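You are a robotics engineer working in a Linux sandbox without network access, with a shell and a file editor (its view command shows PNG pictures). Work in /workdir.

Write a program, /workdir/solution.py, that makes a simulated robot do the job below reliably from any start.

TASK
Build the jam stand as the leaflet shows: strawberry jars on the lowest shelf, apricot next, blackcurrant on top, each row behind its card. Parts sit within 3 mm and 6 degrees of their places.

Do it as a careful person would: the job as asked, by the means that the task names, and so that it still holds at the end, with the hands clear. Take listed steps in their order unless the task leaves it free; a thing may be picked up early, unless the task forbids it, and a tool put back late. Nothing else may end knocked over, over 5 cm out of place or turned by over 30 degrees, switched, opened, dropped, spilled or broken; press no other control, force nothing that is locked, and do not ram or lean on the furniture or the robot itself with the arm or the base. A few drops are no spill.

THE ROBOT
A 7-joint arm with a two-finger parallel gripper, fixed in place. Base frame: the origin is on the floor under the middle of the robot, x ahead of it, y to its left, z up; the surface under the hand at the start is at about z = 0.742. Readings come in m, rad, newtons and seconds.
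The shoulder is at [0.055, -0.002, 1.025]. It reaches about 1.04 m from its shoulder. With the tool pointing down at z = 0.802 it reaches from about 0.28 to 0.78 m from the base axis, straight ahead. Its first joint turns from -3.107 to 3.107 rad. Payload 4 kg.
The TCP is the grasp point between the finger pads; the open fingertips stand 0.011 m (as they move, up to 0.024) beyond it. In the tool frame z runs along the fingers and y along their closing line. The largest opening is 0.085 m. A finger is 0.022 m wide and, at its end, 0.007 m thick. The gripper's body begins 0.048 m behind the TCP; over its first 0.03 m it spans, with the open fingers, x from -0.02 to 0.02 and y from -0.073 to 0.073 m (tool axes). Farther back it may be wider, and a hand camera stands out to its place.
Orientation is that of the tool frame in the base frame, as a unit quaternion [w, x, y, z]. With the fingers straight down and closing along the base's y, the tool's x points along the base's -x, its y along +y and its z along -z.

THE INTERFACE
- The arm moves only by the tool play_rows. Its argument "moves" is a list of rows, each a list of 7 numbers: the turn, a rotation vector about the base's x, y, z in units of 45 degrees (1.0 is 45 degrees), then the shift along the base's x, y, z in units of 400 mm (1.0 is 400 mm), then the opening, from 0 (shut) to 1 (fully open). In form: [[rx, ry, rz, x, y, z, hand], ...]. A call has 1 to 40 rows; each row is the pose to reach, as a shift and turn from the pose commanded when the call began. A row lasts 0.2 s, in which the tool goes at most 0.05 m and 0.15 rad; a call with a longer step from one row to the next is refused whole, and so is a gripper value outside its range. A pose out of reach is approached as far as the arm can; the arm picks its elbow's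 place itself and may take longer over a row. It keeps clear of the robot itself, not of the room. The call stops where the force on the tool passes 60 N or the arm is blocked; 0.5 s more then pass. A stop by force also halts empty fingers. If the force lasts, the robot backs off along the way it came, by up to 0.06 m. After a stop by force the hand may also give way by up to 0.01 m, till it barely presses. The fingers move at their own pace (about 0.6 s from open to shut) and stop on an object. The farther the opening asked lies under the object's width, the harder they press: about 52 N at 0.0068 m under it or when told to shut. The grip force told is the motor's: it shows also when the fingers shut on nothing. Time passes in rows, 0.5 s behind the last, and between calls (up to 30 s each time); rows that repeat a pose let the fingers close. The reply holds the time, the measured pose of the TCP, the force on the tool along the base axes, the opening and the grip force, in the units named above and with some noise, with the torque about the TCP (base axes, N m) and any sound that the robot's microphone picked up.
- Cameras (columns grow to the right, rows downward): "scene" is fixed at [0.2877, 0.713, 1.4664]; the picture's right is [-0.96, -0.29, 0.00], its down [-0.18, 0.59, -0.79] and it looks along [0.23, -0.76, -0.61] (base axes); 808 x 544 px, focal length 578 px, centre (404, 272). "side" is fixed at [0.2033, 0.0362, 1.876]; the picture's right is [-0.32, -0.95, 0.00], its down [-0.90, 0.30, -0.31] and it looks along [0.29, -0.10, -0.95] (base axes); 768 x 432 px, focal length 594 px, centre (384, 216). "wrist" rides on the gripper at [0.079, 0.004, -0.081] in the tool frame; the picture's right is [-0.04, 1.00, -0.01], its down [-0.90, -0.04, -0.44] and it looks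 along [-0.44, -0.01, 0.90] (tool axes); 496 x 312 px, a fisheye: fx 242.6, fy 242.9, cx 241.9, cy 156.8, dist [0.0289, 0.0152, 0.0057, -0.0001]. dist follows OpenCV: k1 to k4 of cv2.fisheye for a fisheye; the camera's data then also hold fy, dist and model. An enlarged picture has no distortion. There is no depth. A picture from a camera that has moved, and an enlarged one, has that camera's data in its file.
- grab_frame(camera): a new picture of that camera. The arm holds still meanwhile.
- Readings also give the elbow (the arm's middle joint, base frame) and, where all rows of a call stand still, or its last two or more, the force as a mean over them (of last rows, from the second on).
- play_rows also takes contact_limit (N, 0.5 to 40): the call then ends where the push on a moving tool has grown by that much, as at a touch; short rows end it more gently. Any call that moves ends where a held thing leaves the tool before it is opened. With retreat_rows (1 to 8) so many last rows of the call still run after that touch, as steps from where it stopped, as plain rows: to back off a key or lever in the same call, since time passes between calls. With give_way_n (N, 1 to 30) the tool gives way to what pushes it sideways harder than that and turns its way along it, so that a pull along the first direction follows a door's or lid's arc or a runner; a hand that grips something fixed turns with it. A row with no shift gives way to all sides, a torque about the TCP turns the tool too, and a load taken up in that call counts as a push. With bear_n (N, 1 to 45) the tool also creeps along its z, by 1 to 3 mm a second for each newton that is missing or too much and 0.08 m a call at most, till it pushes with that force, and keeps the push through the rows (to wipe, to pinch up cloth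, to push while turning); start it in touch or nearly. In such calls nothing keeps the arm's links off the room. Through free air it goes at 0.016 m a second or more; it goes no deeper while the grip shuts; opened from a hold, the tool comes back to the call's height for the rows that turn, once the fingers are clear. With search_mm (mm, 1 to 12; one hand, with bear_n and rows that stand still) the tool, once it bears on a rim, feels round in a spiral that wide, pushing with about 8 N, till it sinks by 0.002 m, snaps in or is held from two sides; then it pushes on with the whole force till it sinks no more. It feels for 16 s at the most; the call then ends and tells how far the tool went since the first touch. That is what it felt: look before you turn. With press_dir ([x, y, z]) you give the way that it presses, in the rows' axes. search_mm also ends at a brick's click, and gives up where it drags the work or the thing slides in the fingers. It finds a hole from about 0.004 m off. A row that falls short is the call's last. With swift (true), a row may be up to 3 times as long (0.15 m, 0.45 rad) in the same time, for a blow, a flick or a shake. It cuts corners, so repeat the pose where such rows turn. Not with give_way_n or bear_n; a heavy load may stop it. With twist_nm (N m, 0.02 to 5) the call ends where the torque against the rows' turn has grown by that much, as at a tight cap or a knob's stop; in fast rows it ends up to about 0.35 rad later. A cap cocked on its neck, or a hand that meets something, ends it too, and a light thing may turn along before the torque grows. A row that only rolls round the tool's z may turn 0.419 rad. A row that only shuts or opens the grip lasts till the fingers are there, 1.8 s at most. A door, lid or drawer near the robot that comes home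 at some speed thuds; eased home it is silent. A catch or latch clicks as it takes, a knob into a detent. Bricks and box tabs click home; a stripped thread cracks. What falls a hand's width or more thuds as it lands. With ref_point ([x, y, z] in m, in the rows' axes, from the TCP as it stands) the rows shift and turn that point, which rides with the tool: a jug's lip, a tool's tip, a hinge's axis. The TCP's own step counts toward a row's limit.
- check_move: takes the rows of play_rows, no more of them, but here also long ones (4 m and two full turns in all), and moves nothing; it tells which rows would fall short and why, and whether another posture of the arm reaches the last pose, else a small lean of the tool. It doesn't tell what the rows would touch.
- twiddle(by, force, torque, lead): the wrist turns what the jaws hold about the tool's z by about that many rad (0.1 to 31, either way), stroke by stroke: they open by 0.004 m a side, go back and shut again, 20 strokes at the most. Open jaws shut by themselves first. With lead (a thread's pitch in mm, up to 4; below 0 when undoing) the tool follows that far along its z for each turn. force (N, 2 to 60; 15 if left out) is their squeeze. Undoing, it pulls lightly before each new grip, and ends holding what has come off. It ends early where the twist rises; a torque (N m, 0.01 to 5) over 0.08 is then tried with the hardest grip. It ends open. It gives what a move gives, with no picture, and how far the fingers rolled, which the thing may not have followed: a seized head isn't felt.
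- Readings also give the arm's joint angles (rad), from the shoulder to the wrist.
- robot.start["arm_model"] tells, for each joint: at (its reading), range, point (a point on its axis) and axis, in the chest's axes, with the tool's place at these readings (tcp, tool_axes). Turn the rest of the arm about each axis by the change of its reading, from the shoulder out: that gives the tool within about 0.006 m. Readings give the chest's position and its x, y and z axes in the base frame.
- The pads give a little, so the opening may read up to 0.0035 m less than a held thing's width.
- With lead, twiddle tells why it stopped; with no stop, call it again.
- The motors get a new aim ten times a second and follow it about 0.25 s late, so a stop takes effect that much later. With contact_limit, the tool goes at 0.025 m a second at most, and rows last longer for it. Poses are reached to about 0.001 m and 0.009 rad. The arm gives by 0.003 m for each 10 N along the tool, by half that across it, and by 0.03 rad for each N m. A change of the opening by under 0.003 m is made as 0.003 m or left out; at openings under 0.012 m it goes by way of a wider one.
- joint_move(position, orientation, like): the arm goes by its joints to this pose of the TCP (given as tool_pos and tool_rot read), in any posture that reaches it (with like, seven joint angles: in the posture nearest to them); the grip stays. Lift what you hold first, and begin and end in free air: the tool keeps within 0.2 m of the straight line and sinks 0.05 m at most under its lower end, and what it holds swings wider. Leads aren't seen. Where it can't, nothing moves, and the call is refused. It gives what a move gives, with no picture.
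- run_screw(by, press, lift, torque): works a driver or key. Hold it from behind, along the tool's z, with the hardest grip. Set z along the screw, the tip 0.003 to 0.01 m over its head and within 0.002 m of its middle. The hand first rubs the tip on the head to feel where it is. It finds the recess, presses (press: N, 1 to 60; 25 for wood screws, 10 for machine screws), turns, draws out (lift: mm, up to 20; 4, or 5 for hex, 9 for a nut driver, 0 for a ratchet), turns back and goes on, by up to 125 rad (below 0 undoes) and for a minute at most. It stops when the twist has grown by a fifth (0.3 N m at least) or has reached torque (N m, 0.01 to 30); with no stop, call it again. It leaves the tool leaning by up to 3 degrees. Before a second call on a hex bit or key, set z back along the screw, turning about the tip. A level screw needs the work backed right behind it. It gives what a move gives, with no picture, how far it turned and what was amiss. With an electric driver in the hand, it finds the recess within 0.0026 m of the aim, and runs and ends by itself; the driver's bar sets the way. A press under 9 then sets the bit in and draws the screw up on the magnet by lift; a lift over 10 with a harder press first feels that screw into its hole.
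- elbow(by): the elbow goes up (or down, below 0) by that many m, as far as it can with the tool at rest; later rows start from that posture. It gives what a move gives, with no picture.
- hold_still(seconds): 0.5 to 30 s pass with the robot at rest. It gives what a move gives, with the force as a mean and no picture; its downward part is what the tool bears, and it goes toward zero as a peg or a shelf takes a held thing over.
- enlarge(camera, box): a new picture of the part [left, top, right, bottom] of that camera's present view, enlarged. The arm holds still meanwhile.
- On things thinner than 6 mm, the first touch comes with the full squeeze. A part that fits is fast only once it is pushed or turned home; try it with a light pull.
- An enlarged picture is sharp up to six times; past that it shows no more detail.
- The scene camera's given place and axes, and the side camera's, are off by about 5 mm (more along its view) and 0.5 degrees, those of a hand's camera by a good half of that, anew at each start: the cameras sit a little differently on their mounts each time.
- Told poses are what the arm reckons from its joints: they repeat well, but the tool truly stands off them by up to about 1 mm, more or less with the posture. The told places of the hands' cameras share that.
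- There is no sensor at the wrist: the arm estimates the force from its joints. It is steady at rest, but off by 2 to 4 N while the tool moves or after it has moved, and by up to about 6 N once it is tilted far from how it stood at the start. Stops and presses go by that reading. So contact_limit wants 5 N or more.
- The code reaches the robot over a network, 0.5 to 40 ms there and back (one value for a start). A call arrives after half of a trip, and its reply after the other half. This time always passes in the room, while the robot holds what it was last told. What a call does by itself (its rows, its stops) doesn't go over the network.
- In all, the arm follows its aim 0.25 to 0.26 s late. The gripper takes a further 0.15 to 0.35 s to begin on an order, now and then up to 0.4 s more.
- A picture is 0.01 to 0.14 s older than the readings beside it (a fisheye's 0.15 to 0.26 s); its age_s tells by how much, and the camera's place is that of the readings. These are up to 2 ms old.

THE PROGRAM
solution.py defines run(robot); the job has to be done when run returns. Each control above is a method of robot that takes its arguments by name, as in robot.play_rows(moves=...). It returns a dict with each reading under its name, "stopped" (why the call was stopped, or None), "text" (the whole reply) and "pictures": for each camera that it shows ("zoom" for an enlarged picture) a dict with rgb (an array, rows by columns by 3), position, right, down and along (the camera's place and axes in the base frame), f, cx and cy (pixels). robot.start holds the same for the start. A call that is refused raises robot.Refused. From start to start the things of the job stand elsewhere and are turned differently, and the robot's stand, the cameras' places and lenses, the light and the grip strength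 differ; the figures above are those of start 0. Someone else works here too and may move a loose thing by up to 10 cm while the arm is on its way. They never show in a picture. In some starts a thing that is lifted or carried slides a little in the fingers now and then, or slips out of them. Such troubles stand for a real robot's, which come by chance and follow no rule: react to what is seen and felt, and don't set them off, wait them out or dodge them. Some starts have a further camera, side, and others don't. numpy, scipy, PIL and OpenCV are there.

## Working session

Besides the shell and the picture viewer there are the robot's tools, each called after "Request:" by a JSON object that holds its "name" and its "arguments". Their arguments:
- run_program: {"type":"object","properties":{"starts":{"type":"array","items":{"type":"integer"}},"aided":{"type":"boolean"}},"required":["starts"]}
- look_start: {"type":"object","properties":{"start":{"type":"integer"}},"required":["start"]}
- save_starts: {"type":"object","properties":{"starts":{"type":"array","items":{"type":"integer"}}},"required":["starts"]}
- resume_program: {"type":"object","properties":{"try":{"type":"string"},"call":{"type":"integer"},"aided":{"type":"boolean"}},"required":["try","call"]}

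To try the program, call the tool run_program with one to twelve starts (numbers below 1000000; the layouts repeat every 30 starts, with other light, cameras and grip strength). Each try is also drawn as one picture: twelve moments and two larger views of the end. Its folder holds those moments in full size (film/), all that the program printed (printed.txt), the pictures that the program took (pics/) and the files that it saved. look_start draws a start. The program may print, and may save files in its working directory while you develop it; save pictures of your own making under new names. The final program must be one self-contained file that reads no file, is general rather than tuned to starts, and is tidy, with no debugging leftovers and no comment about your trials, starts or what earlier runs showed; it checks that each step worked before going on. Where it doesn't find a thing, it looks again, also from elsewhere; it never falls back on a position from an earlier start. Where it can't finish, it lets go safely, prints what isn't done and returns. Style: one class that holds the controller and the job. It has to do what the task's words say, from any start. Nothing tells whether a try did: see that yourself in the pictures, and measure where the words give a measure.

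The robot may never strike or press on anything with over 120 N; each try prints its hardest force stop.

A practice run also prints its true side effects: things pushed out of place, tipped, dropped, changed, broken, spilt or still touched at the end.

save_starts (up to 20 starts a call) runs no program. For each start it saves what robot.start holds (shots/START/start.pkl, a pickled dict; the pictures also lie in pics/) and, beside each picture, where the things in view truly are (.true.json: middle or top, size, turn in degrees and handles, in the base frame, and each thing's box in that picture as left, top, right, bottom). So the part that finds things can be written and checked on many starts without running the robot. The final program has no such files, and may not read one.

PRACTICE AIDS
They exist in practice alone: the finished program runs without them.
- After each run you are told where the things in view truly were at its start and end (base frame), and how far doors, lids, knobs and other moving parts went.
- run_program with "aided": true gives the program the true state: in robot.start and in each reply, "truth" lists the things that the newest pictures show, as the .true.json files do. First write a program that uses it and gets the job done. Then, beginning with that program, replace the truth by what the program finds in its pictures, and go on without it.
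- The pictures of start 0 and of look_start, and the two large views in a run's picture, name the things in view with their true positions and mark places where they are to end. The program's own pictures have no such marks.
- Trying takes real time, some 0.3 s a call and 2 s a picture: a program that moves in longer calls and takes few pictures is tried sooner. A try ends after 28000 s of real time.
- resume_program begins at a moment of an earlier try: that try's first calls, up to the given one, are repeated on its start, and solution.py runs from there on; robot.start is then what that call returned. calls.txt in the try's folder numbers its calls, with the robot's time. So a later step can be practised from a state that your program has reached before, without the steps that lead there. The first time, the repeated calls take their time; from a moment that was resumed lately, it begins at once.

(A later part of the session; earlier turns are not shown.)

```bash
cd /workdir; cat runs/049_start179/printed.txt; ls runs/049_start179; cat dev/p5_job.py
```

```text
Looking again: the card is not in the hand as it should be.
Looking again: the card is not in the hand as it should be.
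Looking again: a card was not found.
Looking again: the hand could not get round the card.
Looking again: the hand could not get round the card.
Looking again: the hand could not get round the card.
Looking again: the hand could not get round the card.
Looking again: the hand could not get round the card.
Looking again: the hand could not get round the card.
Looking again: the hand could not get round the card.
Looking again: the hand could not get round the card.
Looking again: the hand could not get round the card.
Looking again: the hand could not get round the card.
Looking again: the hand could not get round the card.
Not done: blackcurrant card, post, post, sign
calls.txt
film
film.png
pics
printed.txt
solution.py

    # ------------------------------------------------------------------------ planning

    def lay_out_seats(self):
        """The leaflet's steps: what goes where on which earlier parts, and how deep it sinks in."""
        def seat(kind, supports, at, depth, flavour=None):
            self.seats.append(SimpleNamespace(kind=kind, supports=supports, at=np.array(at) * MM, cost=0,
                                              depth=depth * MM * self.size, flavour=flavour, part=None))
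            return self.seats[-1]

        base = seat("base", [], (0, 0, 0), 0)
        base.part, = self.parts("base")
        sides = [seat("side", [base], (x, -8, 8), 10) for x in (-103, 103)]
        shelves = [seat("shelf", sides, (0, 60 * i - 60, 30 + 28 * i), 12.3) for i in range(3)]
        for (shelf, flavour), x in itertools.product(zip(shelves, FLAVOURS), (0, -62, 62)):
            seat("jar", [shelf], (x, 5.5, 5), 9, flavour)
        for shelf, flavour in zip(shelves, FLAVOURS):
            seat("card", [shelf], (0, -22.5, 4), 10, flavour)
        posts = [seat("post", [base], (x, 98, 8), 24) for x in (-70, 70)]
        seat("sign", posts, (0, 0, 150), 20)

    def goal(self, seat):
        """The pose that the seat's part is to have, by where its supports now stand."""
        if not seat.supports:
            return seat.pose
        anchors = np.array([to_world(support.part, seat.at) for support in seat.supports])
        along = anchors[1] - anchors[0] if len(anchors) == 2 else seat.supports[0].part.pose[:3, 0]
        return shift(*anchors.mean(0)) @ turn(heading(along) * Z)

    def sits(self, part, seat):
        errors = [difference(self.goal(seat) @ spin, part.pose) for spin in SYMMETRIES[part.kind]]
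        return (upright(part.pose) and np.linalg.norm(errors[0][:3]) < 3 * MM
                and (part.kind in ROUND or min(abs(error[5]) for error in errors) < 0.09))

    def stand(self):
        return [seat.part for seat in self.seats if seat.part]

    def open_seats(self):
        return [seat for seat in self.seats if not seat.part]

    def spares(self, seat):
        """The loose parts that suit the seat."""
        return [part for part in without(self.parts(seat.kind), self.stand()) if part.flavour == seat.flavour]

    def stances(self, part, pose, hold, pivot, cants):
        """Reachable and roomy ways to hold the part at the pose; in need the hand cants about the pivot."""
        others, result = without(self.scene, [part]), []
        for spin in spins_from_above(part, pose, hold):
            axis = np.cross(hold.grasp[:3, 1], (pose @ spin)[2, :3])
            for cant in cants:
                lean = spin @ shift(*pivot) @ turn(cant * axis) @ shift(*-pivot)
                tool = pose @ lean @ hold.grasp
                strain = max(self.strain(tool), self.strain(shift(z=30 * MM) @ tool))
                if strain < 1:
                    room = clearance(tool, hold.width, others)
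                    height = hand_points(tool, hold.width)[:, 2].min() - self.table
                    if room > 0.2 * MM and height > (26 * abs(cant) - 2) * MM:
                        cost = 2 * strain + 40 * abs(cant) + 10 * np.exp(-room / (3 * MM))
                        result.append(SimpleNamespace(cost=cost, lean=lean, roll=self.polar(tool)[5]))
                    break
        return result

    def plan(self, part, pose, seats):
        """The best way to take the part at the pose and to hold it at one of the seats."""
        def worth_trying(hold, seat):
            return hold.cost + seat.cost < max(0.6 * best.cost - 0.5, best.cost - 8)

        best, roll = SimpleNamespace(cost=np.inf), self.polar(self.aim)[5]
        may_tip = (pose is part.pose and skin(part)[:, 2].min() < self.table + 3 * MM
                   and not any(seat.supports for seat in seats))
        for hold in holds(changed(part, pose=pose), without(self.scene, [part]) if pose is part.pose else []):
            if not any(worth_trying(hold, seat) for seat in seats):
                break
            if not any(spins_from_above(part, self.goal(seat), hold) for seat in seats):
                continue
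            picks = self.stances(part, pose, hold, hold.pads, CANTS if may_tip else SLIGHT_CANTS)
            for seat in (seat for seat in seats if picks and worth_trying(hold, seat)):
                puts = self.stances(part, self.goal(seat), hold, seat.depth / 3 * Z, SLIGHT_CANTS)
                for pick, put in itertools.product(picks, puts):
                    cost = (hold.cost + 2 * hold.hidden + pick.cost + put.cost + seat.cost
                            + 0.1 * abs(pick.roll - roll) + 0.15 * abs(put.roll - pick.roll))
                    if cost < best.cost:
                        best = SimpleNamespace(cost=cost, part=part, seat=seat, hold=hold, pick=pick, put=put)
        return best

    def free_places(self, part):
        """Roomy places on the table or the bare base where the part could stand or lie."""
        others, places, used = without(self.scene, [part]), [], []
        spots = [spot for spot in self.spots if 0.3 < np.hypot(*(spot[:3, 3] - self.shoulder)[:2]) < 0.6]
        on_table = self.table * Z[None]
        spots.sort(key=lambda spot: -min(distance(other, apply(spot, on_table)) for other in others))
        base, *built = self.stand()
        spots[:0] = [shift(z=18 * MM * self.size - self.table) @ base.pose @ shift(y=-15 * MM),
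                     shift(*middle(part)[:2]) @ turn(heading(middle(part) - self.shoulder) * Z)]
        for spot in spots[len(built) > 2:]:
            if len(used) < 5 and all(np.hypot(*(old - spot)[:2, 3]) > 90 * MM for old in used):
                used.append(spot)
                for spin, face in itertools.product(SPINS[::3], [0 * X, *RESTS[part.kind]]):
                    pose = spot @ spin @ self.laid(part, face)
                    points = skin(changed(part, pose=shift(z=10 * MM) @ pose))
                    if min(distance(other, points) for other in others) > 8 * MM:
                        places.append(SimpleNamespace(supports=[], pose=pose, depth=0, cost=0))
        return places

    def next_move(self, part, seat):
        """The first move of the shortest way to the seat, by places where the hand can take a new hold."""
        targets, places = [seat], self.free_places(part)
        for _ in range(3):
            plan = self.plan(part, part.pose, targets)
            if plan.cost < np.inf:
                return plan
            best_of_face = {tuple(self.goal(place)[2, :3].round()): place for place in targets[::-1]}
            for tried in ([*best_of_face.values(), *targets[1:2]], targets):
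                for place in places:
                    place.cost = self.plan(part, place.pose, tried).cost
                if any(place.cost < np.inf for place in places):
                    break
            targets = sorted((place for place in places if place.cost < np.inf), key=lambda place: place.cost)
            places = without(places, targets)
            say('  level', len(targets), len(places))  # DEV
        return self.plan(part, part.pose, targets)

    def make_room(self, part):
        """A move that takes a loose neighbour away from the part, if there is one."""
        def gap(other):
            return distance(part, skin(other))

        for other in sorted(without(self.scene, [part, *self.stand(), *self.parts("rack")]), key=gap):
            if other.kind in KIT and gap(other) < 30 * MM:
                places = [place for place in self.free_places(other)
                          if upright(place.pose) and gap(changed(other, pose=place.pose)) > 50 * MM]
                plan = self.plan(other, other.pose, places)
                if plan.cost < np.inf:
                    return plan
        return None

    def choose(self):
        """The next move, if any: stray parts first, from the top, and else the easiest part to place."""
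        first, *rest = self.open_seats()
        seats = [first, *(seat for seat in rest if seat.kind == first.kind == "card")]
        pairs = [(part, seat) for seat in seats for part in self.spares(seat)]
        if not any(part.misses for part, _ in pairs):
            plans = [self.plan(part, part.pose, [seat]) for part, seat in pairs]
            if any(plan.cost < np.inf for plan in plans):
                return min(plans, key=lambda plan: plan.cost)
        for part, seat in sorted(pairs, key=lambda pair: (not pair[0].misses, -middle(pair[0])[2])):
            if part.attempts > 2 and (plan := self.make_room(part)):
                return plan
            if any(self.stances(part, part.pose, hold, hold.pads, CANTS)
                   for hold in holds(part, without(self.scene, [part]))):
                plan = self.next_move(part, seat)
                if plan.cost < np.inf:
                    return plan
        return next(filter(None, (self.make_room(part) for part, _ in pairs)), None)

    # ------------------------------------------------------------------------- the job

    def spread(self, pose, plan):
        """An opening that shares the room beside the part between its side and its neighbours'."""
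        others, width = without(self.scene, [plan.part]), plan.hold.width
        shut = clearance(pose, width, others)
        gap = next((gap for gap in (8 * MM, 5 * MM, 3 * MM)
                    if clearance(pose, width + 2 * gap, others) > min(gap / 2, 0.8 * shut)), 2 * MM)
        return min(width + 2 * gap, FULL_OPENING)

    def take(self, plan):
        part, grasp = plan.part, plan.pick.lean @ plan.hold.grasp
        views, racked = [self.look_at(part, part.pose @ grasp)], self.racked()
        # A shiny post shows poorly, but its rack vouches for it.
        vouched = part.kind == "post" and not without([part], racked) and self.locate(racked, views, 0.6)
        if not self.locate([part], views, 0.3 if part.misses or vouched else 0.6):
            raise Trouble(f"the {part.kind} is no longer where it was")
        pose = part.pose @ grasp
        ready = self.above(pose, min(self.aim[2, 3], skin(part)[:, 2].max() + 32 * MM) - pose[2, 3])
        self.grip = self.spread(pose, plan)
        self.creep(self.above(pose, self.aim[2, 3] - pose[2, 3]), ready)
        self.trim(ready, ready[:3, 3])
        bias, edgewise = inverse(ready) @ self.aim, part.kind == "card" and plan.hold.width > 10 * MM
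        # A fallen card is so thin that the fingertips first feel for the table.
        if edgewise and not self.creep(shift(z=-14 * MM) @ pose @ bias, pace=2.2 * MM):
            rise = hand_points(self.tool, self.opening)[:, 2].min() - skin(part)[:, 2].min()
            say('  table', rise * 1000)  # DEV
            pose = shift(z=np.clip(rise + MM, -4 * MM, 4 * MM)) @ pose
        if not self.creep(pose @ bias) and not self.is_at(pose, 3 * MM):
            raise Trouble(f"the fingers met something beside the {part.kind}")
        self.set_grip(plan.hold.width - (1.5 * MM if edgewise else 14 * MM))
        self.settle()
        error = difference(np.eye(4), inverse(self.tool) @ pose)
        say('  closed', round(self.opening * 1000, 1), round(plan.hold.width * 1000, 1), error * 1000)  # DEV
        self.load = changed(plan, held=motion(error * [1, 0, 1, 0, 1, 0]) @ inverse(plan.hold.grasp),
                            origin=SimpleNamespace(supports=[], pose=part.pose, depth=20 * MM))
        self.check_load()
        self.lift()

    def lift(self):
        """Takes the load clear of its place; a tall one may slide far and still be held."""
        reserve = skin(self.load.part)[:, 2].max() - hand_points(self.aim, self.opening)[:, 2].min()
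        clear = shift(z=30 * MM) @ self.aim
        tall = reserve > 35 * MM
        self.slide(clear, self.above(clear, tall * min(reserve, 60 * MM)))
        if tall:
            self.gauge(self.look(), None)
        self.check_load()

    def put(self, seat, stance):
        """Lowers the load into the seat by sight, then by feel. True if it went in."""
        def target():
            return self.goal(seat) @ stance.lean @ inverse(self.load.held)

        kind, sag = self.load.part.kind, None
        # A shelf keeps off the next step's riser; a post's foot swings far when it slides.
        aside = shift(*self.goal(seat)[:3, 1] * (-6 * MM if kind == "shelf" else 0))
        probes = POST_PROBES if kind == "post" else PROBES
        for count in (5, 11, len(probes)):
            self.travel(self.above(aside @ target(), seat.depth + 26 * MM))
            view = self.look()
            self.check_load()
            self.gauge(view, sag)
            if seat.supports and not self.locate(self.stand(), [view]):
                return False
            entry = shift(z=seat.depth + 9 * MM) @ target()
            self.creep(entry)
            self.trim(entry, (entry @ self.load.held)[:3, 3])
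            rim = self.feel(target(), seat.depth, probes[:count])
            if rim is None:
                return True
            if kind in (*ROUND, "card"):
                sag = max(rim - seat.depth, -2 * MM)
        return False

    def feel(self, target, depth, probes):
        """Lowers the load here and there until it sinks in; if it never does, gives the rim's height."""
        entry, bottom, heights = self.aim, shift(z=-depth - 19 * MM), []
        for probe in probes:
            over = shift(*turn(heading(entry[:3, 1]) * Z)[:2, :2] @ probe) @ entry
            if probe.any():
                self.slide(shift(z=(entry - self.aim)[2, 3]) @ self.aim, over)
            if self.load.part.kind == "post":
                self.ease_in(over, entry, bottom)
            else:
                self.creep(bottom @ over, pace=2.2 * MM)
            self.check_load()
            heights.append((self.tool - target)[2, 3])
            say('  poke', (probe * 1000).round(1).tolist().__repr__().replace('[', '(').replace(']', ')'), 'err', difference(np.eye(4), inverse(target @ self.load.held) @ self.tool @ self.load.held) * 1000)  # DEV
            if not depth or -6.5 * MM < heights[-1] < min(max(depth, *heights) - 3.5 * MM, 6 * MM):
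                return None
        self.slide(over)
        return np.median(heights)

    def ease_in(self, over, entry, bottom):
        """Meets the rim softly, lest the post swing between the pads; once in the hole, it is set upright."""
        past_rim = shift(z=-15 * MM)
        self.creep(past_rim @ over, pace=0.5 * MM, force=5.5)
        if (self.tool - past_rim @ over)[2, 3] < 2.5 * MM:
            self.creep(past_rim @ entry, bottom @ entry, pace=2.2 * MM)

    def let_go(self, seat):
        """Opens the hand just wide enough and draws it up off the part."""
        load, self.load = self.load, None
        load.part.pose = self.tool @ load.held
        self.set_grip(self.spread(self.tool, load))
        self.slide(self.above(self.aim, max(skin(load.part)[:, 2].max() - self.aim[2, 3], 0) + 30 * MM))
        load.part.pose = self.goal(seat)

    def carry_out(self, plan):
        """Moves one part and checks that it stands where it should."""
        part, seat = plan.part, plan.seat
        say(part.kind, part.flavour, 'seat' if seat.supports else seat.pose[2, :3], 'cost', round(plan.cost, 2), plan.hold.pads * 1000, 'pitch', round(np.degrees(np.arccos(-plan.hold.grasp[2, 2] * 0.9999))))  # DEV
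        part.attempts += 1
        self.take(plan)
        if not self.put(seat, plan.put):
            raise Trouble(f"the {part.kind} did not go into its place")
        self.let_go(seat)
        views = [self.look_at(part, self.aim)]
        if seat.supports:
            self.locate(self.stand(), views)
            done = (self.is_seated(part, seat, views)
                    or self.is_seated(part, seat, views + self.close_ups(part)))
        else:
            done = self.locate([part], views)
        if not done:
            raise Trouble(f"the {part.kind} does not sit right")
        seat.part, part.attempts = part, 0

    def drag(self, part):
        """Draws a low part over the table with the fingertips, inward and away from what hems it in."""
        def gain(step):
            return min(20 * MM, *(distance(other, skin(part) + step) for other in others)) + step @ inward / 4

        others, top = without(self.scene, [part]), np.r_[middle(part)[:2], skin(part)[:, 2].max()]
        if top[2] > self.table + 50 * MM or skin(part)[:, 2].min() > self.table + 3 * MM:
            return
        inward = unit((np.mean(self.spots, axis=0)[:3, 3] - top) * [1, 1, 0])
        pull = shift(*max((30 * MM * spin[:3, 0] for spin in SPINS), key=gain))
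        for lean, roll in itertools.product((0, -0.3, -0.6, -0.8), sorted(np.arange(-2, 2, 0.25), key=abs)):
            pose = self.from_polar(heading(top - self.shoulder), 0, 0, 0, lean, roll)
            pose = shift(*top - apply(pose, fingertip(0) * Z)) @ pose
            way = [shift(z=30 * MM) @ pose, pose, pull @ pose]
            if all(self.strain(stop) < 1 and clearance(stop, 0, others) > MM for stop in way):
                self.set_grip(0)
                self.travel(way[0])
                self.creep(shift(z=self.table - 6 * MM - top[2]) @ pose, pace=1.5 * MM)
                say('  drag', part.kind, lean, roll, middle(part) * 1000, pull[:3, 3] * 1000, self.force)  # DEV
                pressed = shift(z=-3 * MM) @ self.aim
                self.play(self.line([pressed, pull @ pressed, pull @ self.aim], 2 * MM))
                return

    def free_hand(self):
        """Takes what the hand still holds back to where it was, and lifts the open hand clear."""
        if self.load:
            self.mishap = self.tool[:3, 3]
            with contextlib.suppress(Trouble):
                self.check_load()
                self.put(self.load.origin, self.load.pick)
            self.let_go(self.load.origin)
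        self.slide(self.above(self.aim, np.clip(self.table + 0.25 - self.aim[2, 3], 0, 0.1)))

    def build(self):
        """Looks the table over and does every step that is still open. True if none was."""
        self.survey(self.tour())
        count = len(self.open_seats())
        for _ in range(count + 3):
            if not self.open_seats():
                break
            plan = self.choose()
            if not plan:
                part = max(self.spares(self.open_seats()[0]), key=lambda spare: spare.misses)
                self.drag(part)
                raise Trouble(f"the hand could not get round the {part.kind}")
            self.carry_out(plan)
        return count == 0

    def run(self):
        for _ in range(self.ROUNDS):
            try:
                if self.build():
                    print("The jam stand is built.")
                    return
            except (Trouble, self.robot.Refused) as trouble:
                print(f"Looking again: {trouble}.")
                say('TROUBLE', trouble)  # DEV
                with contextlib.suppress(self.robot.Refused):
                    self.free_hand()
        todo = [f"{seat.flavour or ''} {seat.kind}".strip() for seat in self.open_seats()]
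        print("Not done:", ", ".join(todo) or ("the last check" if self.seats else "the whole stand"))


def run(robot):
    JamStand(robot).run()
```

View /workdir/dev/a.png

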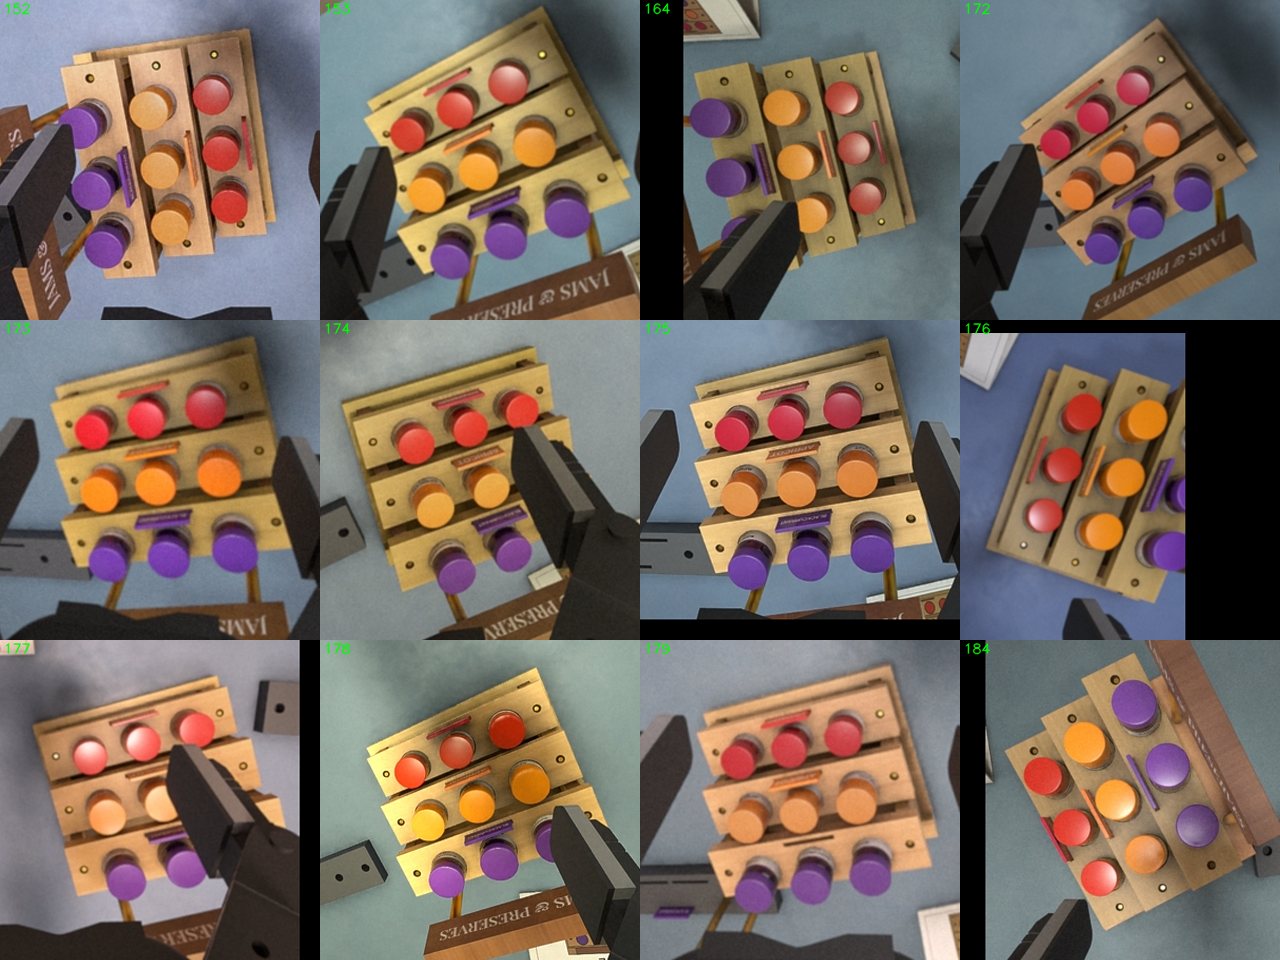

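```bash
cd /workdir/dev; cat p4_see.py
```

```text
    # ------------------------------------------------------------------------- looking

    def look(self):
        """A picture from the hand at rest; the camera's told place also steadies the tool's pose."""
        self.settle()
        view = new_view(self.robot.enlarge(camera="wrist", box=[92, 0, 404, 312])["pictures"]["zoom"])
        self.brackets.append(difference(np.eye(4), inverse(self.tool) @ view.told))
        self.tool = view.told @ inverse(motion(np.mean(self.brackets, axis=0)))
        if not self.is_at(self.aim, 1.5 * MM):
            self.aim = self.tool
        view.pose = view.told @ self.mount
        mask_hand(view, self.tool, self.opening)
        return view

    def look_at(self, part, pose):
        """A picture from just over a grasp of the part. A card shows better from the side."""
        if part.kind == "card":
            inward = pose[:3, 1] * np.copysign(1, pose[:3, 1] @ (self.shoulder - pose[:3, 3]))
            offset = middle(part) - pose[:3, 3] + 55 * MM * inward - 30 * MM * pose[:3, 0]
            pose = shift(*offset[:2]) @ pose
        self.grip = FULL_OPENING
        lift = skin(part)[:, 2].max() + 30 * MM - pose[2, 3]
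        while lift < 0.2 and self.room(self.above(pose, lift)) < 12 * MM:
            lift += 10 * MM
        self.travel(self.above(pose, lift))
        return self.look()

    def close_ups(self, part):
        """Two pictures of a part from near by, with the camera on either side of it."""
        views, self.grip = [], FULL_OPENING
        for roll in np.array([1.3, -1.3]) * np.copysign(1, self.polar(self.aim)[5]):
            for far, lean in itertools.product(np.arange(0.09, 0.4, 0.03), (0, -0.3, 0.3, -0.6, -0.9)):
                pose = self.from_polar(heading(middle(part) - self.shoulder), 0, 0, 0, lean, roll)
                pose = shift(*middle(part) - apply(pose, np.array([0.02, 0, far + extent(part)]))) @ pose
                if self.strain(pose) < 0.8 and self.polar(pose)[1] > 0.27 and self.room(pose) > 30 * MM:
                    self.travel(pose)
                    break
            views.append(self.look())
        return views

    def tour(self):
        """Pictures of the whole table: outward from an inner ring, then back along an outer one."""
        camera = self.robot.start["pictures"]["scene"]
        eye, along = np.array(camera["position"]), np.array(camera["along"])
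        bearing = heading(eye + along * (self.table - eye[2]) / along[2] - self.shoulder)
        here = self.polar(self.aim)
        way, roll = np.copysign(1, bearing - here[0]), np.copysign(2.6, here[5])
        inner = [(bearing + way * angle, 0.38, 1.08, 0, lean, roll)
                 for angle, lean in ((-0.75, 0), (-0.25, 0.3), (0.25, 0.3), (0.75, 0))]
        outer = [(bearing + way * angle, 0.62, 1.08, 0, -0.4, -way * angle / 2)
                 for angle in (0.7, 0.23, -0.23, -0.7)]
        views, self.grip = [], FULL_OPENING
        for station in inner + outer:
            self.travel(self.from_polar(*station))
            views.append(self.look())
        return views

    def patterns(self, kind):
        """Ways for a thing to stand on the table at the origin; the rack comes with its contents."""
        top = shift(z=self.table)
        if kind == "leaflet":
            leaning = top @ shift(z=6 * MM) @ turn(-np.pi / 6 * X)
            return [[new_part("easel", top, size), new_part(kind, leaning, size)]
                    for size in (0.92, 0.96, 1.0, 1.04, 1.08)]
        return [[new_part(kind, top, self.size)]
                + [new_part(name, top @ shift(*np.array(at) * MM * self.size), self.size)
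                   for name, at in IN_RACK if kind == "rack"]]

    def laid(self, part, quarter_turns):
        """The pose of a part that is turned so and lies on the table at the origin."""
        part = changed(part, pose=turn(np.pi / 2 * quarter_turns))
        return shift(*-middle(part)[:2], self.table - skin(part)[:, 2].min()) @ part.pose

    def guesses(self, patterns, chart):
        """Copies of the patterns at places of the chart, the likeliest first."""
        peaks = [(score, move, pattern) for pattern in patterns for score, move in scan(pattern, chart, 60)]
        for _, move, pattern in sorted(peaks, key=lambda peak: -peak[0]):
            if pattern[0].kind == "easel" and move[:3, 1] @ (move[:3, 3] - self.shoulder) < 0:
                move = move @ HALF_TURN
            yield [changed(part, pose=move @ part.pose) for part in pattern]

    def find(self, patterns, views, count=1):
        """Adds copies of the patterns to the scene where they fit best, and gives them."""
        chart, found, chosen = new_chart([unexplained(view, self.scene) for view in views]), [], []
        free = (group for group in self.guesses(patterns, chart) if not overlap(group, self.scene))
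        for group in itertools.islice(free, count + 2 + 2 * len(patterns)):
            for reach in (50 * MM, 7 * MM) if group[0].kind == "easel" else (7 * MM,):
                align(group, chart.views, self.scene, level_frame(group[0]), reach, 0.06)
            refine(group, views, self.scene, level_frame(group[0]), LEVEL)
            found.append((agreement(group, views, self.scene), group))
        for score, group in sorted(found, key=lambda entry: -entry[0]):
            if len(chosen) < count and score > 0.55 and not overlap(group, self.scene):
                chosen.append(group)
                self.scene += group
        say('find', patterns[0][0].kind, len(chosen), np.sort([f[0] for f in found])[::-1])  # DEV
        return chosen

    def search(self, part, views, places, reach):
        """Ways in which the part may now lie round the places, the likeliest first."""
        whole, views = views, [unexplained(view, self.scene) for view in views]
        chart = new_chart(views, np.min(places, 0) - reach, np.max(places, 0) + reach, self.backdrop)
        poses = [part.pose, *(self.goal(seat) for seat in self.open_seats()[:3] if seat.kind == part.kind
                              and all(support.part for support in seat.supports))]
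        for heights, count in (([0], 5), (np.arange(12, 121, 12) * MM, 9)):
            patterns = [[changed(part, pose=shift(z=height) @ self.laid(part, face))]
                        for face in [0 * X, *FACES[part.kind]] for height in heights]
            likely = itertools.islice(self.guesses(patterns, chart), 200)
            tinted = [guess for guess, in likely if shows_tint(guess, views, self.scene)]
            by_colour = sorted(tinted[count:], key=lambda guess: tint_errors(guess, views, self.scene).mean())
            poses += [guess.pose for guess in tinted[:count] + by_colour[:3]]
        found = []
        for pose in poses:
            level, loose = changed(part, pose=pose), changed(part, pose=pose)
            level.pose, = track([level], views, self.scene, level_frame(level), LEVEL)[1]
            tumble(loose, views, self.scene)
            for guess, handicap in ((level, 0), (loose, 0.06)):
                self.orient(guess, views)
                proof = max((matches([guess], shown, self.scene) - chance - handicap).sum()
                            for shown, chance in ((views, self.chance(guess)), (whole, 0.74)))
                if proof > 0 and self.can_rest(guess) and shows_tint(guess, views, self.scene):
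                    found.append((proof, guess))
        found.sort(key=lambda entry: -entry[0])
        say('search', part.kind, len(views), *[(round(agreement([g], views, self.scene), 2), round(s), (middle(g) * 1000).round().tolist(), g.pose[2, :3].round(2).tolist()) for s, g in found[:2]])  # DEV
        return [guess for _, guess in found]

    def chance(self, part):
        """The agreement that proves nothing: with edges that any place shows or that were always there."""
        return max(agreement([part], self.backdrop, []) + 0.15, 0.33)

    def can_rest(self, part):
        """Whether the part would lie within reach, on the table or on other parts, and not in them."""
        height = skin(part)[:, 2].min() - self.table
        others = without(self.scene, self.parts("leaflet"))
        borne = height < 4 * MM or any(distance(other, skin(part)) < 5 * MM for other in others)
        near = 0.2 < np.hypot(*(middle(part) - self.shoulder)[:2]) < 0.9
        return near and borne and height > -4 * MM and not overlap([part], self.scene)

    def at_rest(self, part):
        """The part's pose, laid flat on the table if it has nothing to lean on."""
        if any(distance(other, skin(part)) < 5 * MM for other in self.scene):
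            return part.pose
        up = max(np.r_[part.pose[:3, :3].T, -part.pose[:3, :3].T], key=lambda axis: axis[2])
        pose = shift(*middle(part)) @ turn(swing(up, Z)) @ shift(*-middle(part)) @ part.pose
        return shift(z=self.table - skin(changed(part, pose=pose))[:, 2].min()) @ pose

    def find_again(self, part, views):
        """Looks for a part from afar, and then closely at the likeliest places. True if it is found."""
        tried, reach = [], min(0.1 + 0.1 * part.misses, 0.6)
        for guess in [*self.search(part, views, [middle(part), self.mishap], reach), part]:
            if (len(tried) < 3 or guess is part) and all(distance(old, skin(guess)) > 0 for old in tried):
                tried.append(guess)
                near = self.close_ups(guess)
                for found in self.search(guess, near, skin(guess), (90 if guess is part else 40) * MM)[:1]:
                    if agreement([found], near, self.scene) > self.chance(found) + 0.2:
                        self.tell_apart(part, np.median(tints(found, near, self.scene), axis=0))
                        part.pose = self.at_rest(found)
                        self.scene.append(part)
                        return True
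        return False

    def tell_apart(self, part, tint):
        """Of the lost parts of its kind, a found one is that with the nearest hue."""
        twins = [other for other, *_ in self.lost if other.kind == part.kind]
        if all(twin.tint is not None for twin in twins):
            twin = min(twins, key=lambda other: abs(hue(other.tint) - hue(tint)))
            twin.tint, part.tint = part.tint, twin.tint

    def orient(self, part, views):
        """Settles what edges leave open: which end is a part's top, and the spin of a round one."""
        flipped = changed(part, pose=part.pose @ shift(z=bounds(part.kind)[1, 2] * part.size) @ DOWN)
        if part.kind in PALE:
            patch = block_edges(np.array(PALE[part.kind]), 2 * MM)[:, 0]
            part.pose = max(part, flipped, key=lambda guess: 5 * guess.pose[2, 2] + colours(
                to_world(guess, patch), views, [guess, *self.scene]).mean(0).min()).pose
        elif part.kind == "post" and part.pose[:3, 2] @ (self.shoulder + Z - middle(part)) < 0:
            part.pose = flipped.pose
        if part.kind in ROUND:
            part.pose = part.pose @ turn(heading(part.pose[2]) * Z)

    def adjust(self, groups, views):
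        self.mount = calibrate(groups, views)
        self.table, self.size = groups[0][0].pose[2, 3], groups[0][0].size
        say('adjust', len(views), self.table, self.size, difference(np.eye(4), self.mount) * 1000)  # DEV

    def find_base(self, views):
        """Finds the base, and with it the kit's size, the table's height and the camera's mount."""
        patterns = [[new_part("base", shift(z=self.table), size)] for size in (0.91, 0.96, 1.01, 1.06, 1.11)]
        (base,), good = next(self.guesses(patterns, new_chart(views))), []
        for view in views:
            ray = middle(base) - view.pose[:3, 3]
            guesses = [changed(base, pose=shift(*ray * k / 50) @ base.pose) for k in range(-4, 5)]
            for guess in guesses:
                align([guess], [view], [], level_frame(guess), 16 * MM, 0.05)
            best = max(guesses, key=lambda guess: agreement([guess], [view], []))
            refine([best], [view], [], level_frame(best), [5 * MM] * 3 + [0.01] * 3)
            say('  base view', agreement([best], [view], []), len(seen_edges(view, [best], [])[0]), difference(base.pose, best.pose) * 1000)  # DEV
            if agreement([best], [view], []) > 0.6 and len(seen_edges(view, [best], [])[0]) > 150:
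                view.pose = base.pose @ inverse(best.pose) @ view.pose
                good.append(view)
        if len(good) < 2:
            raise Trouble("the base was not found")
        self.adjust([[base]], good)
        for view in without(views, good):
            view.pose = view.told @ self.mount
        return base

    def parts(self, kind):
        return [part for part in self.scene if part.kind == kind]

    def racked(self):
        """The rack with the parts that stand in it."""
        racks = self.parts("rack")
        return racks + [part for part, rack in itertools.product(without(self.scene, racks), racks)
                        if upright(part.pose) and distance(rack, part.pose[None, :3, 3]) < 0]

    def register(self, view):
        """Corrects a fixed camera's place by the known parts."""
        copies = [changed(part) for part in self.scene]
        align(copies, [view], [], level_frame(copies[0]), 36 * MM, 0.03)
        for _ in range(2):
            refine(copies, [view], [], view.pose, [8 * MM] * 3 + [0.01] * 3)
        view.pose = self.scene[0].pose @ inverse(copies[0].pose) @ view.pose
        say('scene camera', agreement(self.scene, [view], []), difference(view.told, view.pose) * 1000)  # DEV
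        return view

    def discover(self, views):
        """Finds every part of the kit, the rack and the leaflet for the first time."""
        self.scene = [self.find_base(views)]
        groups = [self.scene[:1]]
        for kind, count in KIT.items():
            groups += self.find(self.patterns(kind), views, count)
            if kind in ("shelf", "jar"):
                self.adjust(groups, views)
        overview = self.register(new_view(self.robot.start["pictures"]["scene"]))
        self.spots = [shift(*(middle(a) + middle(b))[:2] / 2) @ turn(heading(a.pose[:3, 0]) * Z)
                      for (a, *_), (b, *_) in itertools.product(groups, repeat=2)]
        self.find(self.patterns("leaflet"), [*views, overview])
        for kind, count in KIT.items():
            self.lost += [[changed(part, pose=self.spots[0] @ part.pose, misses=5)
                           for part in self.patterns(kind)[0]] for _ in range(count - len(self.parts(kind)))]
        self.backdrop = [unexplained(view, self.scene) for view in views if not self.lost]
        self.lay_out_seats()

    def confirm(self, views):
        """Checks that everything is in its place, more strictly after a failed step. The rest is lost."""
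        for group in (self.stand(), self.racked()):
            if group and not self.locate(group, views):
                self.scene = without(self.scene, group)
                if not self.follow(group, views):
                    self.scene += group
        for seat in self.seats[:0:-1]:
            if seat.part and not any(other.part and support is seat
                                     for other in self.seats for support in other.supports):
                pose = seat.part.pose
                if self.is_seated(seat.part, seat, views):
                    seat.part.pose = pose
                elif not self.is_seated(seat.part, seat, self.close_ups(seat.part)):
                    seat.part = None
        for part in without(self.scene, self.stand()):
            if part.kind in FACES and not self.locate([part], views, 0.6 + 0.09 * part.attempts):
                self.lost.append([part])
        self.scene = without(self.scene, sum(self.lost, []))

    def follow(self, group, views):
        """Looks for parts that have been moved over the table together. True if they are found."""
        back = shift(*-middle(group[0])[:2])
        for copies in self.find([[changed(part, pose=back @ part.pose) for part in group]], views):
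            move_parts(group, copies[0].pose @ inverse(group[0].pose))
            self.scene = without(self.scene, copies) + group
            return True
        return False

    def survey(self, views):
        """Brings what is known of every part up to date."""
        if self.seats:
            self.confirm(views)
        else:
            self.discover(views)
        for group in sorted(self.lost, key=lambda group: -extent(group[0])):
            group[0].misses += 1
            if self.follow(group, views) if group[1:] else self.find_again(group[0], views):
                self.lost = without(self.lost, [group])
        if self.lost:
            raise Trouble(f"a {self.lost[0][0].kind} was not found")
        for part in self.scene:
            if part.tint is None:
                part.tint = np.median(tints(part, views, self.scene), axis=0)
        for kind in ("jar", "card"):
            parts = sorted(self.parts(kind), key=lambda part: hue(part.tint))
            say(kind, 'hues', np.array([hue(part.tint) for part in parts]))  # DEV
            for rank, part in enumerate(parts):
                part.flavour = FLAVOURS[3 * rank // len(parts) - 1]
        for seat in self.open_seats():
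            if all(support.part for support in seat.supports):
                seat.part = next((part for part in self.spares(seat) if self.sits(part, seat)
                                  and self.is_seated(part, seat, self.close_ups(part))), None)

    def locate(self, parts, views, least=0.45):
        """Fits parts that stand together to the views. True if they are about where they were."""
        score, poses = track(parts, views, self.scene, level_frame(parts[0]), LEVEL)
        say('  locate', parts[0].kind, len(parts), round(score, 2), difference(parts[0].pose, poses[0])[[0, 1, 5]] * 1000)  # DEV
        if score > least:
            for part, pose in zip(parts, poses):
                step = difference(part.pose, pose)
                if part.kind in ROUND:
                    step[3:] = swing(part.pose[:3, 2], pose[:3, 2])
                part.pose = nudged(part.pose, step)
        return score > least

    def is_seated(self, part, seat, views):
        """Whether the part shows in its place, and better so than with either end up on the seat's rim."""
        part.pose = self.goal(seat)
        if not (self.locate([part], views) and self.sits(part, seat)):
            return False
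        if part.kind not in ROUND:
            guesses = [part, *(self.perched(part, seat, end, views) for end in (-1, 1))]
            scores = [agreement([guess], views, without(self.scene, [part])) for guess in guesses]
            say('  perch', part.kind, len(views), np.array(scores))  # DEV
            part.pose = guesses[np.argmax(scores)].pose
        return self.sits(part, seat)

    def perched(self, part, seat, end, views):
        """The part as it fits the views best with that end resting on the seat's rim."""
        sizes = part.size * np.ptp(bounds(part.kind), axis=0)[:2]
        along, guess = end * (X, Y)[sizes.argmax()], changed(part, pose=self.goal(seat))
        rise, others = seat.depth * Z, without(self.scene, [part])
        steps = [np.r_[along * overhang + rise / 2, np.cross(along, rise) / (sizes.max() - overhang)]
                 for overhang in np.arange(11) * MM]
        try_steps([guess], views, others, guess.pose, steps, 1.2 * MM)
        refine([guess], views, others, level_frame(guess), [MM, MM, 0, 0.005, 0.005, 0.005])
        return guess

    def gauge(self, view, sag):
        """Measures whether the load has slid between the pads; a touch may have told how far down."""
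        felt, freedom = sag is not None, np.ones(6)
        part = changed(self.load.part, pose=shift(z=-(sag or 0)) @ self.tool @ self.load.held)
        if part.kind == "post":
            # Its foot mirrors what lies behind it, so only its height shows.
            part, freedom = new_part("post's top", part.pose, part.size), np.eye(6)[2]
        elif part.kind == "card":
            # It is seen edge on, so its turn between the pads hardly shows.
            freedom[[1, 3]] = 0.35
        views = [changed(view, free=inside(view.rgb))]
        fingers = changed(hand(self.tool, 0), shape=hand_shape(self.opening)[:-3])
        scene = [fingers, *without(self.scene, [self.load.part])]
        pads = shift(*apply(self.tool, PAD * Z)) @ turn(heading(self.tool[:3, 1]) * Z)
        still, low = changed(part), changed(part)
        refine([still], views, scene, pads, [0.4 * MM] * 3 + [0.005] * 3)
        drops = np.outer([0] if felt else range(8, 70, 2), [0, 0, -MM, 0, 0, 0])
        try_steps([low], views, scene, pads, drops, 2 * MM)
        best = max(agreement([still], views, scene) + (0.005 if felt else 0.05), 0.5)
        was, rest = part.pose, agreement([still], views, scene)  # DEV
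        steps = MM * np.array(list(itertools.product(
            [0], range(-3, 4), [0] if felt else range(-8, 3), range(-80, 81, 16), [0], [0])))
        doubt = MM * np.array([0.2, 1, 0.5 if felt else 2, 25, 4, 4])
        for start, reach, handicap in ((still, 0.3, 0.003), (still, 1, 0.01), (low, 1, 0.08)):
            slid = changed(start)
            try_steps([slid], views, scene, pads, steps * reach * freedom, 1.2 * MM)
            refine([slid], views, scene, pads, doubt * freedom)
            score = agreement([slid], views, scene) - handicap
            if score > best:
                best, part.pose = score, slid.pose
        say('  gauge', round(rest, 2), round(best if part.pose is not was else rest, 2), difference(self.load.held, inverse(self.tool) @ part.pose) * 1000)  # DEV
        self.load.part.pose, self.load.held = part.pose, inverse(self.tool) @ part.pose
```

```bash
cd /workdir/dev; cmp ../solution.py final_f.py && echo same; cat mkun.py; cat p1_geometry.py
```

```text
same
# makes res.py and un_<start>.pkl: memory of an unlogged run, rebuilt from its first tour, with k seats filled
from dv import *
import base64,zlib
sol.say=lambda *a:None
run,k=sys.argv[1],int(sys.argv[2]);s=int(run.split('start')[1])
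st=pickle.load(open(f'../shots/{s%30}/start.pkl','rb'));st['pictures']={'scene':pic(f'../runs/{run}/pics/000_scene.png')}
br=job_at('026_start56',317).brackets;J=JamStand(SimpleNamespace(start=st))
V=[new_view(pic(f)) for f in list(pics_of(run).values())[:8]]
for v in V: mask_hand(v,v.told@inverse(motion(np.mean(br,0))),.085)
J.survey(V)
for q in J.open_seats()[:k]: q.part=J.spares(q)[0];q.part.pose=J.goal(q)
st['pictures']['scene']['rgb']=None
S={k:x for k,x in vars(J).items() if k in('table','size','mount','scene','seats','spots')}
t=open('res116.py').read().split('"');t[1]=base64.b64encode(zlib.compress(pickle.dumps((st,S)))).decode();open('res.py','w').write('"'.join(t))
J.brackets=br;pickle.dump(vars(J),open(f'un_{s}.pkl','wb'))
"""Builds the jam stand: sides, shelves, jars, cards, posts and sign, in the leaflet's order.

Every part is a small model of boxes and cylinders. The models are matched to the edges in the
hand camera's pictures, which gives the parts' places, the kit's size, the table's height and
the camera's true mount. The same models keep the hand clear of everything. Each part is
measured again in the hand, set in by feel, and looked at once more when the hand has let go.

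Poses are 4 x 4 matrices in metres. Shapes are drawn in millimetres for a base 250 mm wide.
"""
import contextlib
import functools
import itertools
from types import SimpleNamespace

import cv2
import numpy as np
from scipy import ndimage
from scipy.spatial.transform import Rotation

MM = 0.001
X, Y, Z = np.eye(3)
FULL_OPENING = 85 * MM


# ---------------------------------------------------------------------------------- poses

def shift(x=0.0, y=0.0, z=0.0):
    pose = np.eye(4)
    pose[:3, 3] = x, y, z
    return pose


def turn(rotvec):
    pose = np.eye(4)
    pose[:3, :3] = cv2.Rodrigues(np.asarray(rotvec, float))[0]
    return pose


def motion(step):
    """The pose for three shifts followed by a rotation vector."""
    return shift(*step[:3]) @ turn(step[3:])


def inverse(pose):
    result = np.eye(4)
    result[:3, :3] = pose[:3, :3].T
    result[:3, 3] = -pose[:3, 3] @ pose[:3, :3]
    return result


def difference(start, end):
    """Shift and rotation vector from one pose to another, in their common axes."""
    spin = Rotation.from_matrix(end[:3, :3] @ start[:3, :3].T).as_rotvec()
    return np.r_[end[:3, 3] - start[:3, 3], spin]


def nudged(pose, step):
    """The pose shifted, and turned about its own origin, in the outer axes."""
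    result = turn(step[3:]) @ pose
    result[:3, 3] = pose[:3, 3] + step[:3]
    return result


def apply(pose, points):
    return points @ pose[:3, :3].T + pose[:3, 3]


def unit(vectors):
    return vectors / (np.linalg.norm(vectors, axis=-1, keepdims=True) + 1e-12)


def wrap(angle):
    return (angle + np.pi) % (2 * np.pi) - np.pi


def heading(vector):
    return np.arctan2(vector[1], vector[0])


def swing(start, end):
    """The least rotation vector that takes one direction to another."""
    axis = np.cross(start, end)
    return unit(axis) * np.arctan2(np.linalg.norm(axis), start @ end)


DOWN = turn(np.pi * Y)
HALF_TURN = turn(np.pi * Z)


# --------------------------------------------------------------------------------- shapes
# A shape has one row per block: round?, fill, middle, half sizes.
# The fill is 1 for a solid, -1 for a hollow and 2 for glass, whose edges do not show.

def box(x0, x1, y0, y1, z0, z1, fill=1):
    low, high = np.array([x0, y0, z0]) * MM, np.array([x1, y1, z1]) * MM
    return np.r_[0, fill, (low + high) / 2, abs(high - low) / 2]


def rod(x, y, radius, z0, z1, fill=1):
    return np.r_[1, box(x - radius, x + radius, y - radius, y + radius, z0, z1, fill)[1:]]


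IN_RACK = [("post", (-95, 0, 5)), ("post", (-45, 0, 5)),
           ("card", (44, 22, 11)), ("card", (12, -22, 11)), ("card", (76, -22, 11))]
SHAPES = {
    "base": [box(-125, 125, -110, 110, 0, 18), box(-125, 125, 86, 110, 18, 32),
             *(box(x - 8.15, x + 8.15, -98.85, 82.85, 8, 18, -1) for x in (-103, 103)),
             *(rod(x, 98, 6.5, 8, 32, -1) for x in (-70, 70))],
    "side": [*(box(-7.35, 7.35, 60 * i - 90, 60 * i - 30, 0, 30 + 28 * i) for i in range(3)),
             *(rod(0, 60 * i - 60, 4, 30 + 28 * i, 41 + 28 * i) for i in range(3))],
    "shelf": [box(-118, 118, -29.1, 29.1, 0, 14), box(-28.7, 28.7, -25.1, -19.9, 4, 14, -1),
              *(rod(x, 0, 4.7, 0, 14, -1) for x in (-103, 103)),
              *(rod(x, 5.5, 21, 5, 14, -1) for x in (-62, 0, 62))],
    "jar": [rod(0, 0, 18.6, 0, 30, 2), rod(0, 0, 19.8, 5.5, 19), rod(0, 0, 19.3, 30, 39.6)],
    "card": [box(-27.9, 27.9, -1.95, 1.95, 0, 28)],
    "post": [rod(0, 0, 6, 0, 170)],
    "post's top": [rod(0, 0, 5, 169.3, 170)],
    "sign": [box(-95, 95, -10.8, 10.8, 0, 42), *(rod(x, 0, 6.7, 0, 20, -1) for x in (-70, 70))],
    "rack": [box(-112.4, 112.4, -34, 34, 0, 22),
             *(rod(x, y, 6.7, z, 22, -1) if kind == "post" else
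               box(x - 28.7, x + 28.7, y - 2.6, y + 2.6, z, 22, -1) for kind, (x, y, z) in IN_RACK)],
    "leaflet": [box(-210, 210, 0, 2, 0, 300)],
    "easel": [box(-210, 210, 0, 150, 0, 3)],
}
SHAPES = {kind: np.array(blocks) for kind, blocks in SHAPES.items()}


def fingertip(opening):
    """How far the fingertips stand beyond the TCP; the fingers swing on 57.5 mm links."""
    return np.sqrt(0.0575 ** 2 - (opening / 2 - 0.0057) ** 2) - 0.0332


@functools.cache
def hand_shape(opening):
    """Pads, finger links, body, camera and wrist in the tool frame."""
    half, tip = opening / 2 / MM, fingertip(opening) / MM
    finger = np.array([box(-11, 11, half, half + 7.5, tip - 38, tip),
                       box(-8, 8, half + 7.5, half + 14.3, tip - 38, tip - 6),
                       box(-19.5, 19.5, half + 1, half + 14, tip - 52, tip - 38),
                       box(-14, 14, half + 14, half + 33, tip - 60, tip - 43),
                       box(-19.5, 19.5, half / 2 + 4, 70, -85, tip - 56)])
    return np.array([*finger, *(finger * [1, 1, 1, -1, 1, 1, 1, 1]),
                     box(-20, 20, -43, 43, -78, -48), rod(0, 0, 48, -340, -78),
                     box(62, 112, -24, 28, -120, -68), box(-62, 62, -24, 28, -135, -85)])


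SHAPES["hand"] = hand_shape(FULL_OPENING)


def new_part(kind, pose, size):
    return SimpleNamespace(kind=kind, shape=SHAPES[kind], pose=pose, size=size,
                           tint=None, flavour=None, misses=0, attempts=0)


def changed(record, **changes):
    return SimpleNamespace(**{**vars(record), **changes})


def without(items, others):
    return [item for item in items if all(item is not other for other in others)]


def to_local(part, points):
    return apply(inverse(part.pose), points) / part.size


def to_world(part, points):
    return apply(part.pose, np.asarray(points) * part.size)


def block_distances(shape, points):
    """Signed distances of points (rows) from the blocks (columns) of a shape."""
    offset = abs(points[:, None] - shape[:, 2:5])
    rods = shape[:, 0] > 0
    offset[:, rods, 0] = np.hypot(offset[:, rods, 0], offset[:, rods, 1])
    offset[:, rods, 1] = 0
    excess = offset - shape[:, 5:]
    return np.linalg.norm(np.maximum(excess, 0), axis=2) + np.minimum(excess.max(2), 0)


def material_between(shape, points, eye):
    """How much of the shape lies on the line from each point to the eye."""
    length = np.linalg.norm(eye - points, axis=1, keepdims=True)
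    start = (points[:, None] - shape[:, 2:5]) / shape[:, 5:]
    way = ((eye - points) / length)[:, None] / shape[:, 5:] + 1e-9
    ends = np.stack([(-1 - start) / way, (1 - start) / way])
    enter, leave = ends.min(0).max(2), ends.max(0).min(2)
    a, b, c = ((p * q)[..., :2].sum(2) for p, q in ((way, way), (way, start), (start, start)))
    root = np.sqrt(np.maximum(b * b - a * (c - 1), 0))
    rods = shape[:, 0] > 0
    enter = np.where(rods, np.maximum(enter, (-b - root) / a), enter)
    leave = np.where(rods, np.minimum(leave, (-b + root) / a), leave)
    return np.maximum(np.minimum(leave, length) - np.maximum(enter, 0), 0) @ shape[:, 1]


def block_edges(shape, step):
    """Samples on all edges of all blocks: point, direction and two ways across it."""
    samples = []
    for is_rod, _, *rest in shape:
        middle, half = np.reshape(rest, (2, 3))
        if is_rod:
            count = max(10, int(2 * np.pi * half[0] / step))
            for angle, end in itertools.product(np.arange(count) * 2 * np.pi / count, (-Z, Z)):
                out = np.cos(angle) * X + np.sin(angle) * Y
                samples.append([middle + half * (out + end), np.cross(Z, out), out, Z])
        else:
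            for a, b, c in ((X, Y, Z), (Y, Z, X), (Z, X, Y)):
                count = int(2 * half @ a / step) + 1
                for t, u, v in itertools.product((2 * np.arange(count) + 1) / count - 1, (-b, b), (-c, c)):
                    samples.append([middle + half * (t * a + u + v), a, b, c])
    return np.array(samples)


@functools.cache
def wireframe(kind):
    """Points and directions on a shape's true edges, and on its rods' axes with their radii."""
    shape = SHAPES[kind]
    step = np.clip(shape[:, 5:].max() / 20, 2 * MM, 8 * MM)
    points, directions, first, second = block_edges(shape[shape[:, 1] < 2], step).swapaxes(0, 1)
    filled = sum((block_distances(shape, points + a * first + b * second) < 0) @ shape[:, 1] > 0
                 for a, b in itertools.product((-0.6 * MM, 0.6 * MM), repeat=2))
    rows = np.c_[points, directions, np.zeros(len(points))][filled % 2 == 1].tolist()
    for _, _, x, y, z, radius, _, half in shape[(shape[:, :2] == 1).all(1)]:
        rows += [[x, y, height, *Z, hand * radius] for hand in (-1, 1)
                 for height in np.arange(z - half + step / 2, z + half, step)]
    return np.hsplit(np.array(rows), [3, 6])


def outline(part, eye):
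    """Points and directions of a part's edges, with its rods' flanks as the eye sees them."""
    points, directions, radii = wireframe(part.kind)
    towards = (to_local(part, eye) - points) * [1, 1, 0]
    near = np.minimum(abs(radii) / (np.linalg.norm(towards, axis=1, keepdims=True) + 1e-9), 1)
    towards = unit(towards)
    flank = abs(radii) * near * towards + radii * np.sqrt(1 - near ** 2) * np.cross(Z, towards)
    return to_world(part, points + flank), directions @ part.pose[:3, :3].T


@functools.cache
def skeleton(kind):
    """Points that span the whole of a shape."""
    shape = SHAPES[kind]
    return np.r_[wireframe(kind)[0], block_edges(shape[shape[:, 1] > 0], 10 * MM)[:, 0]]


def skin(part):
    return to_world(part, skeleton(part.kind))


@functools.cache
def bounds(kind):
    return np.percentile(skeleton(kind), (0, 100), axis=0)


def middle(part):
    return to_world(part, bounds(part.kind).mean(0))


def extent(part):
    """The radius of a ball round the part."""
    return np.linalg.norm(part.size * np.ptp(bounds(part.kind), axis=0)) / 2


def unhidden(points, eye, parts):
    """Which points the eye sees past the parts."""
    clear = np.ones(len(points), bool)
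    rays = unit(points - eye)
    for part in parts:
        offset = middle(part) - eye
        near = clear & (offset @ offset - (rays @ offset) ** 2 < extent(part) ** 2)
        if near.any():
            depth = material_between(part.shape, to_local(part, points[near]), to_local(part, eye))
            clear[near] = depth < 0.6 * MM
    return clear


def distance(part, points):
    """The least distance of the points from the part, with its hollows taken as filled."""
    solid = part.shape[part.shape[:, 1] > 0]
    return part.size * block_distances(solid, to_local(part, points)).min(initial=np.inf)


def overlap(parts, others):
    """Whether any of the parts reaches deep into the material of any of the others."""
    for pair in itertools.product(parts, others):
        if np.linalg.norm(middle(pair[0]) - middle(pair[1])) < extent(pair[0]) + extent(pair[1]):
            for a, b in (pair, pair[::-1]):
                gaps, solid = block_distances(a.shape, to_local(a, skin(b))), a.shape[:, 1] > 0
                if ((gaps[:, solid] < -3 * MM).any(1) & (gaps[:, ~solid] > 3 * MM).all(1)).any():
                    return True
    return False
```

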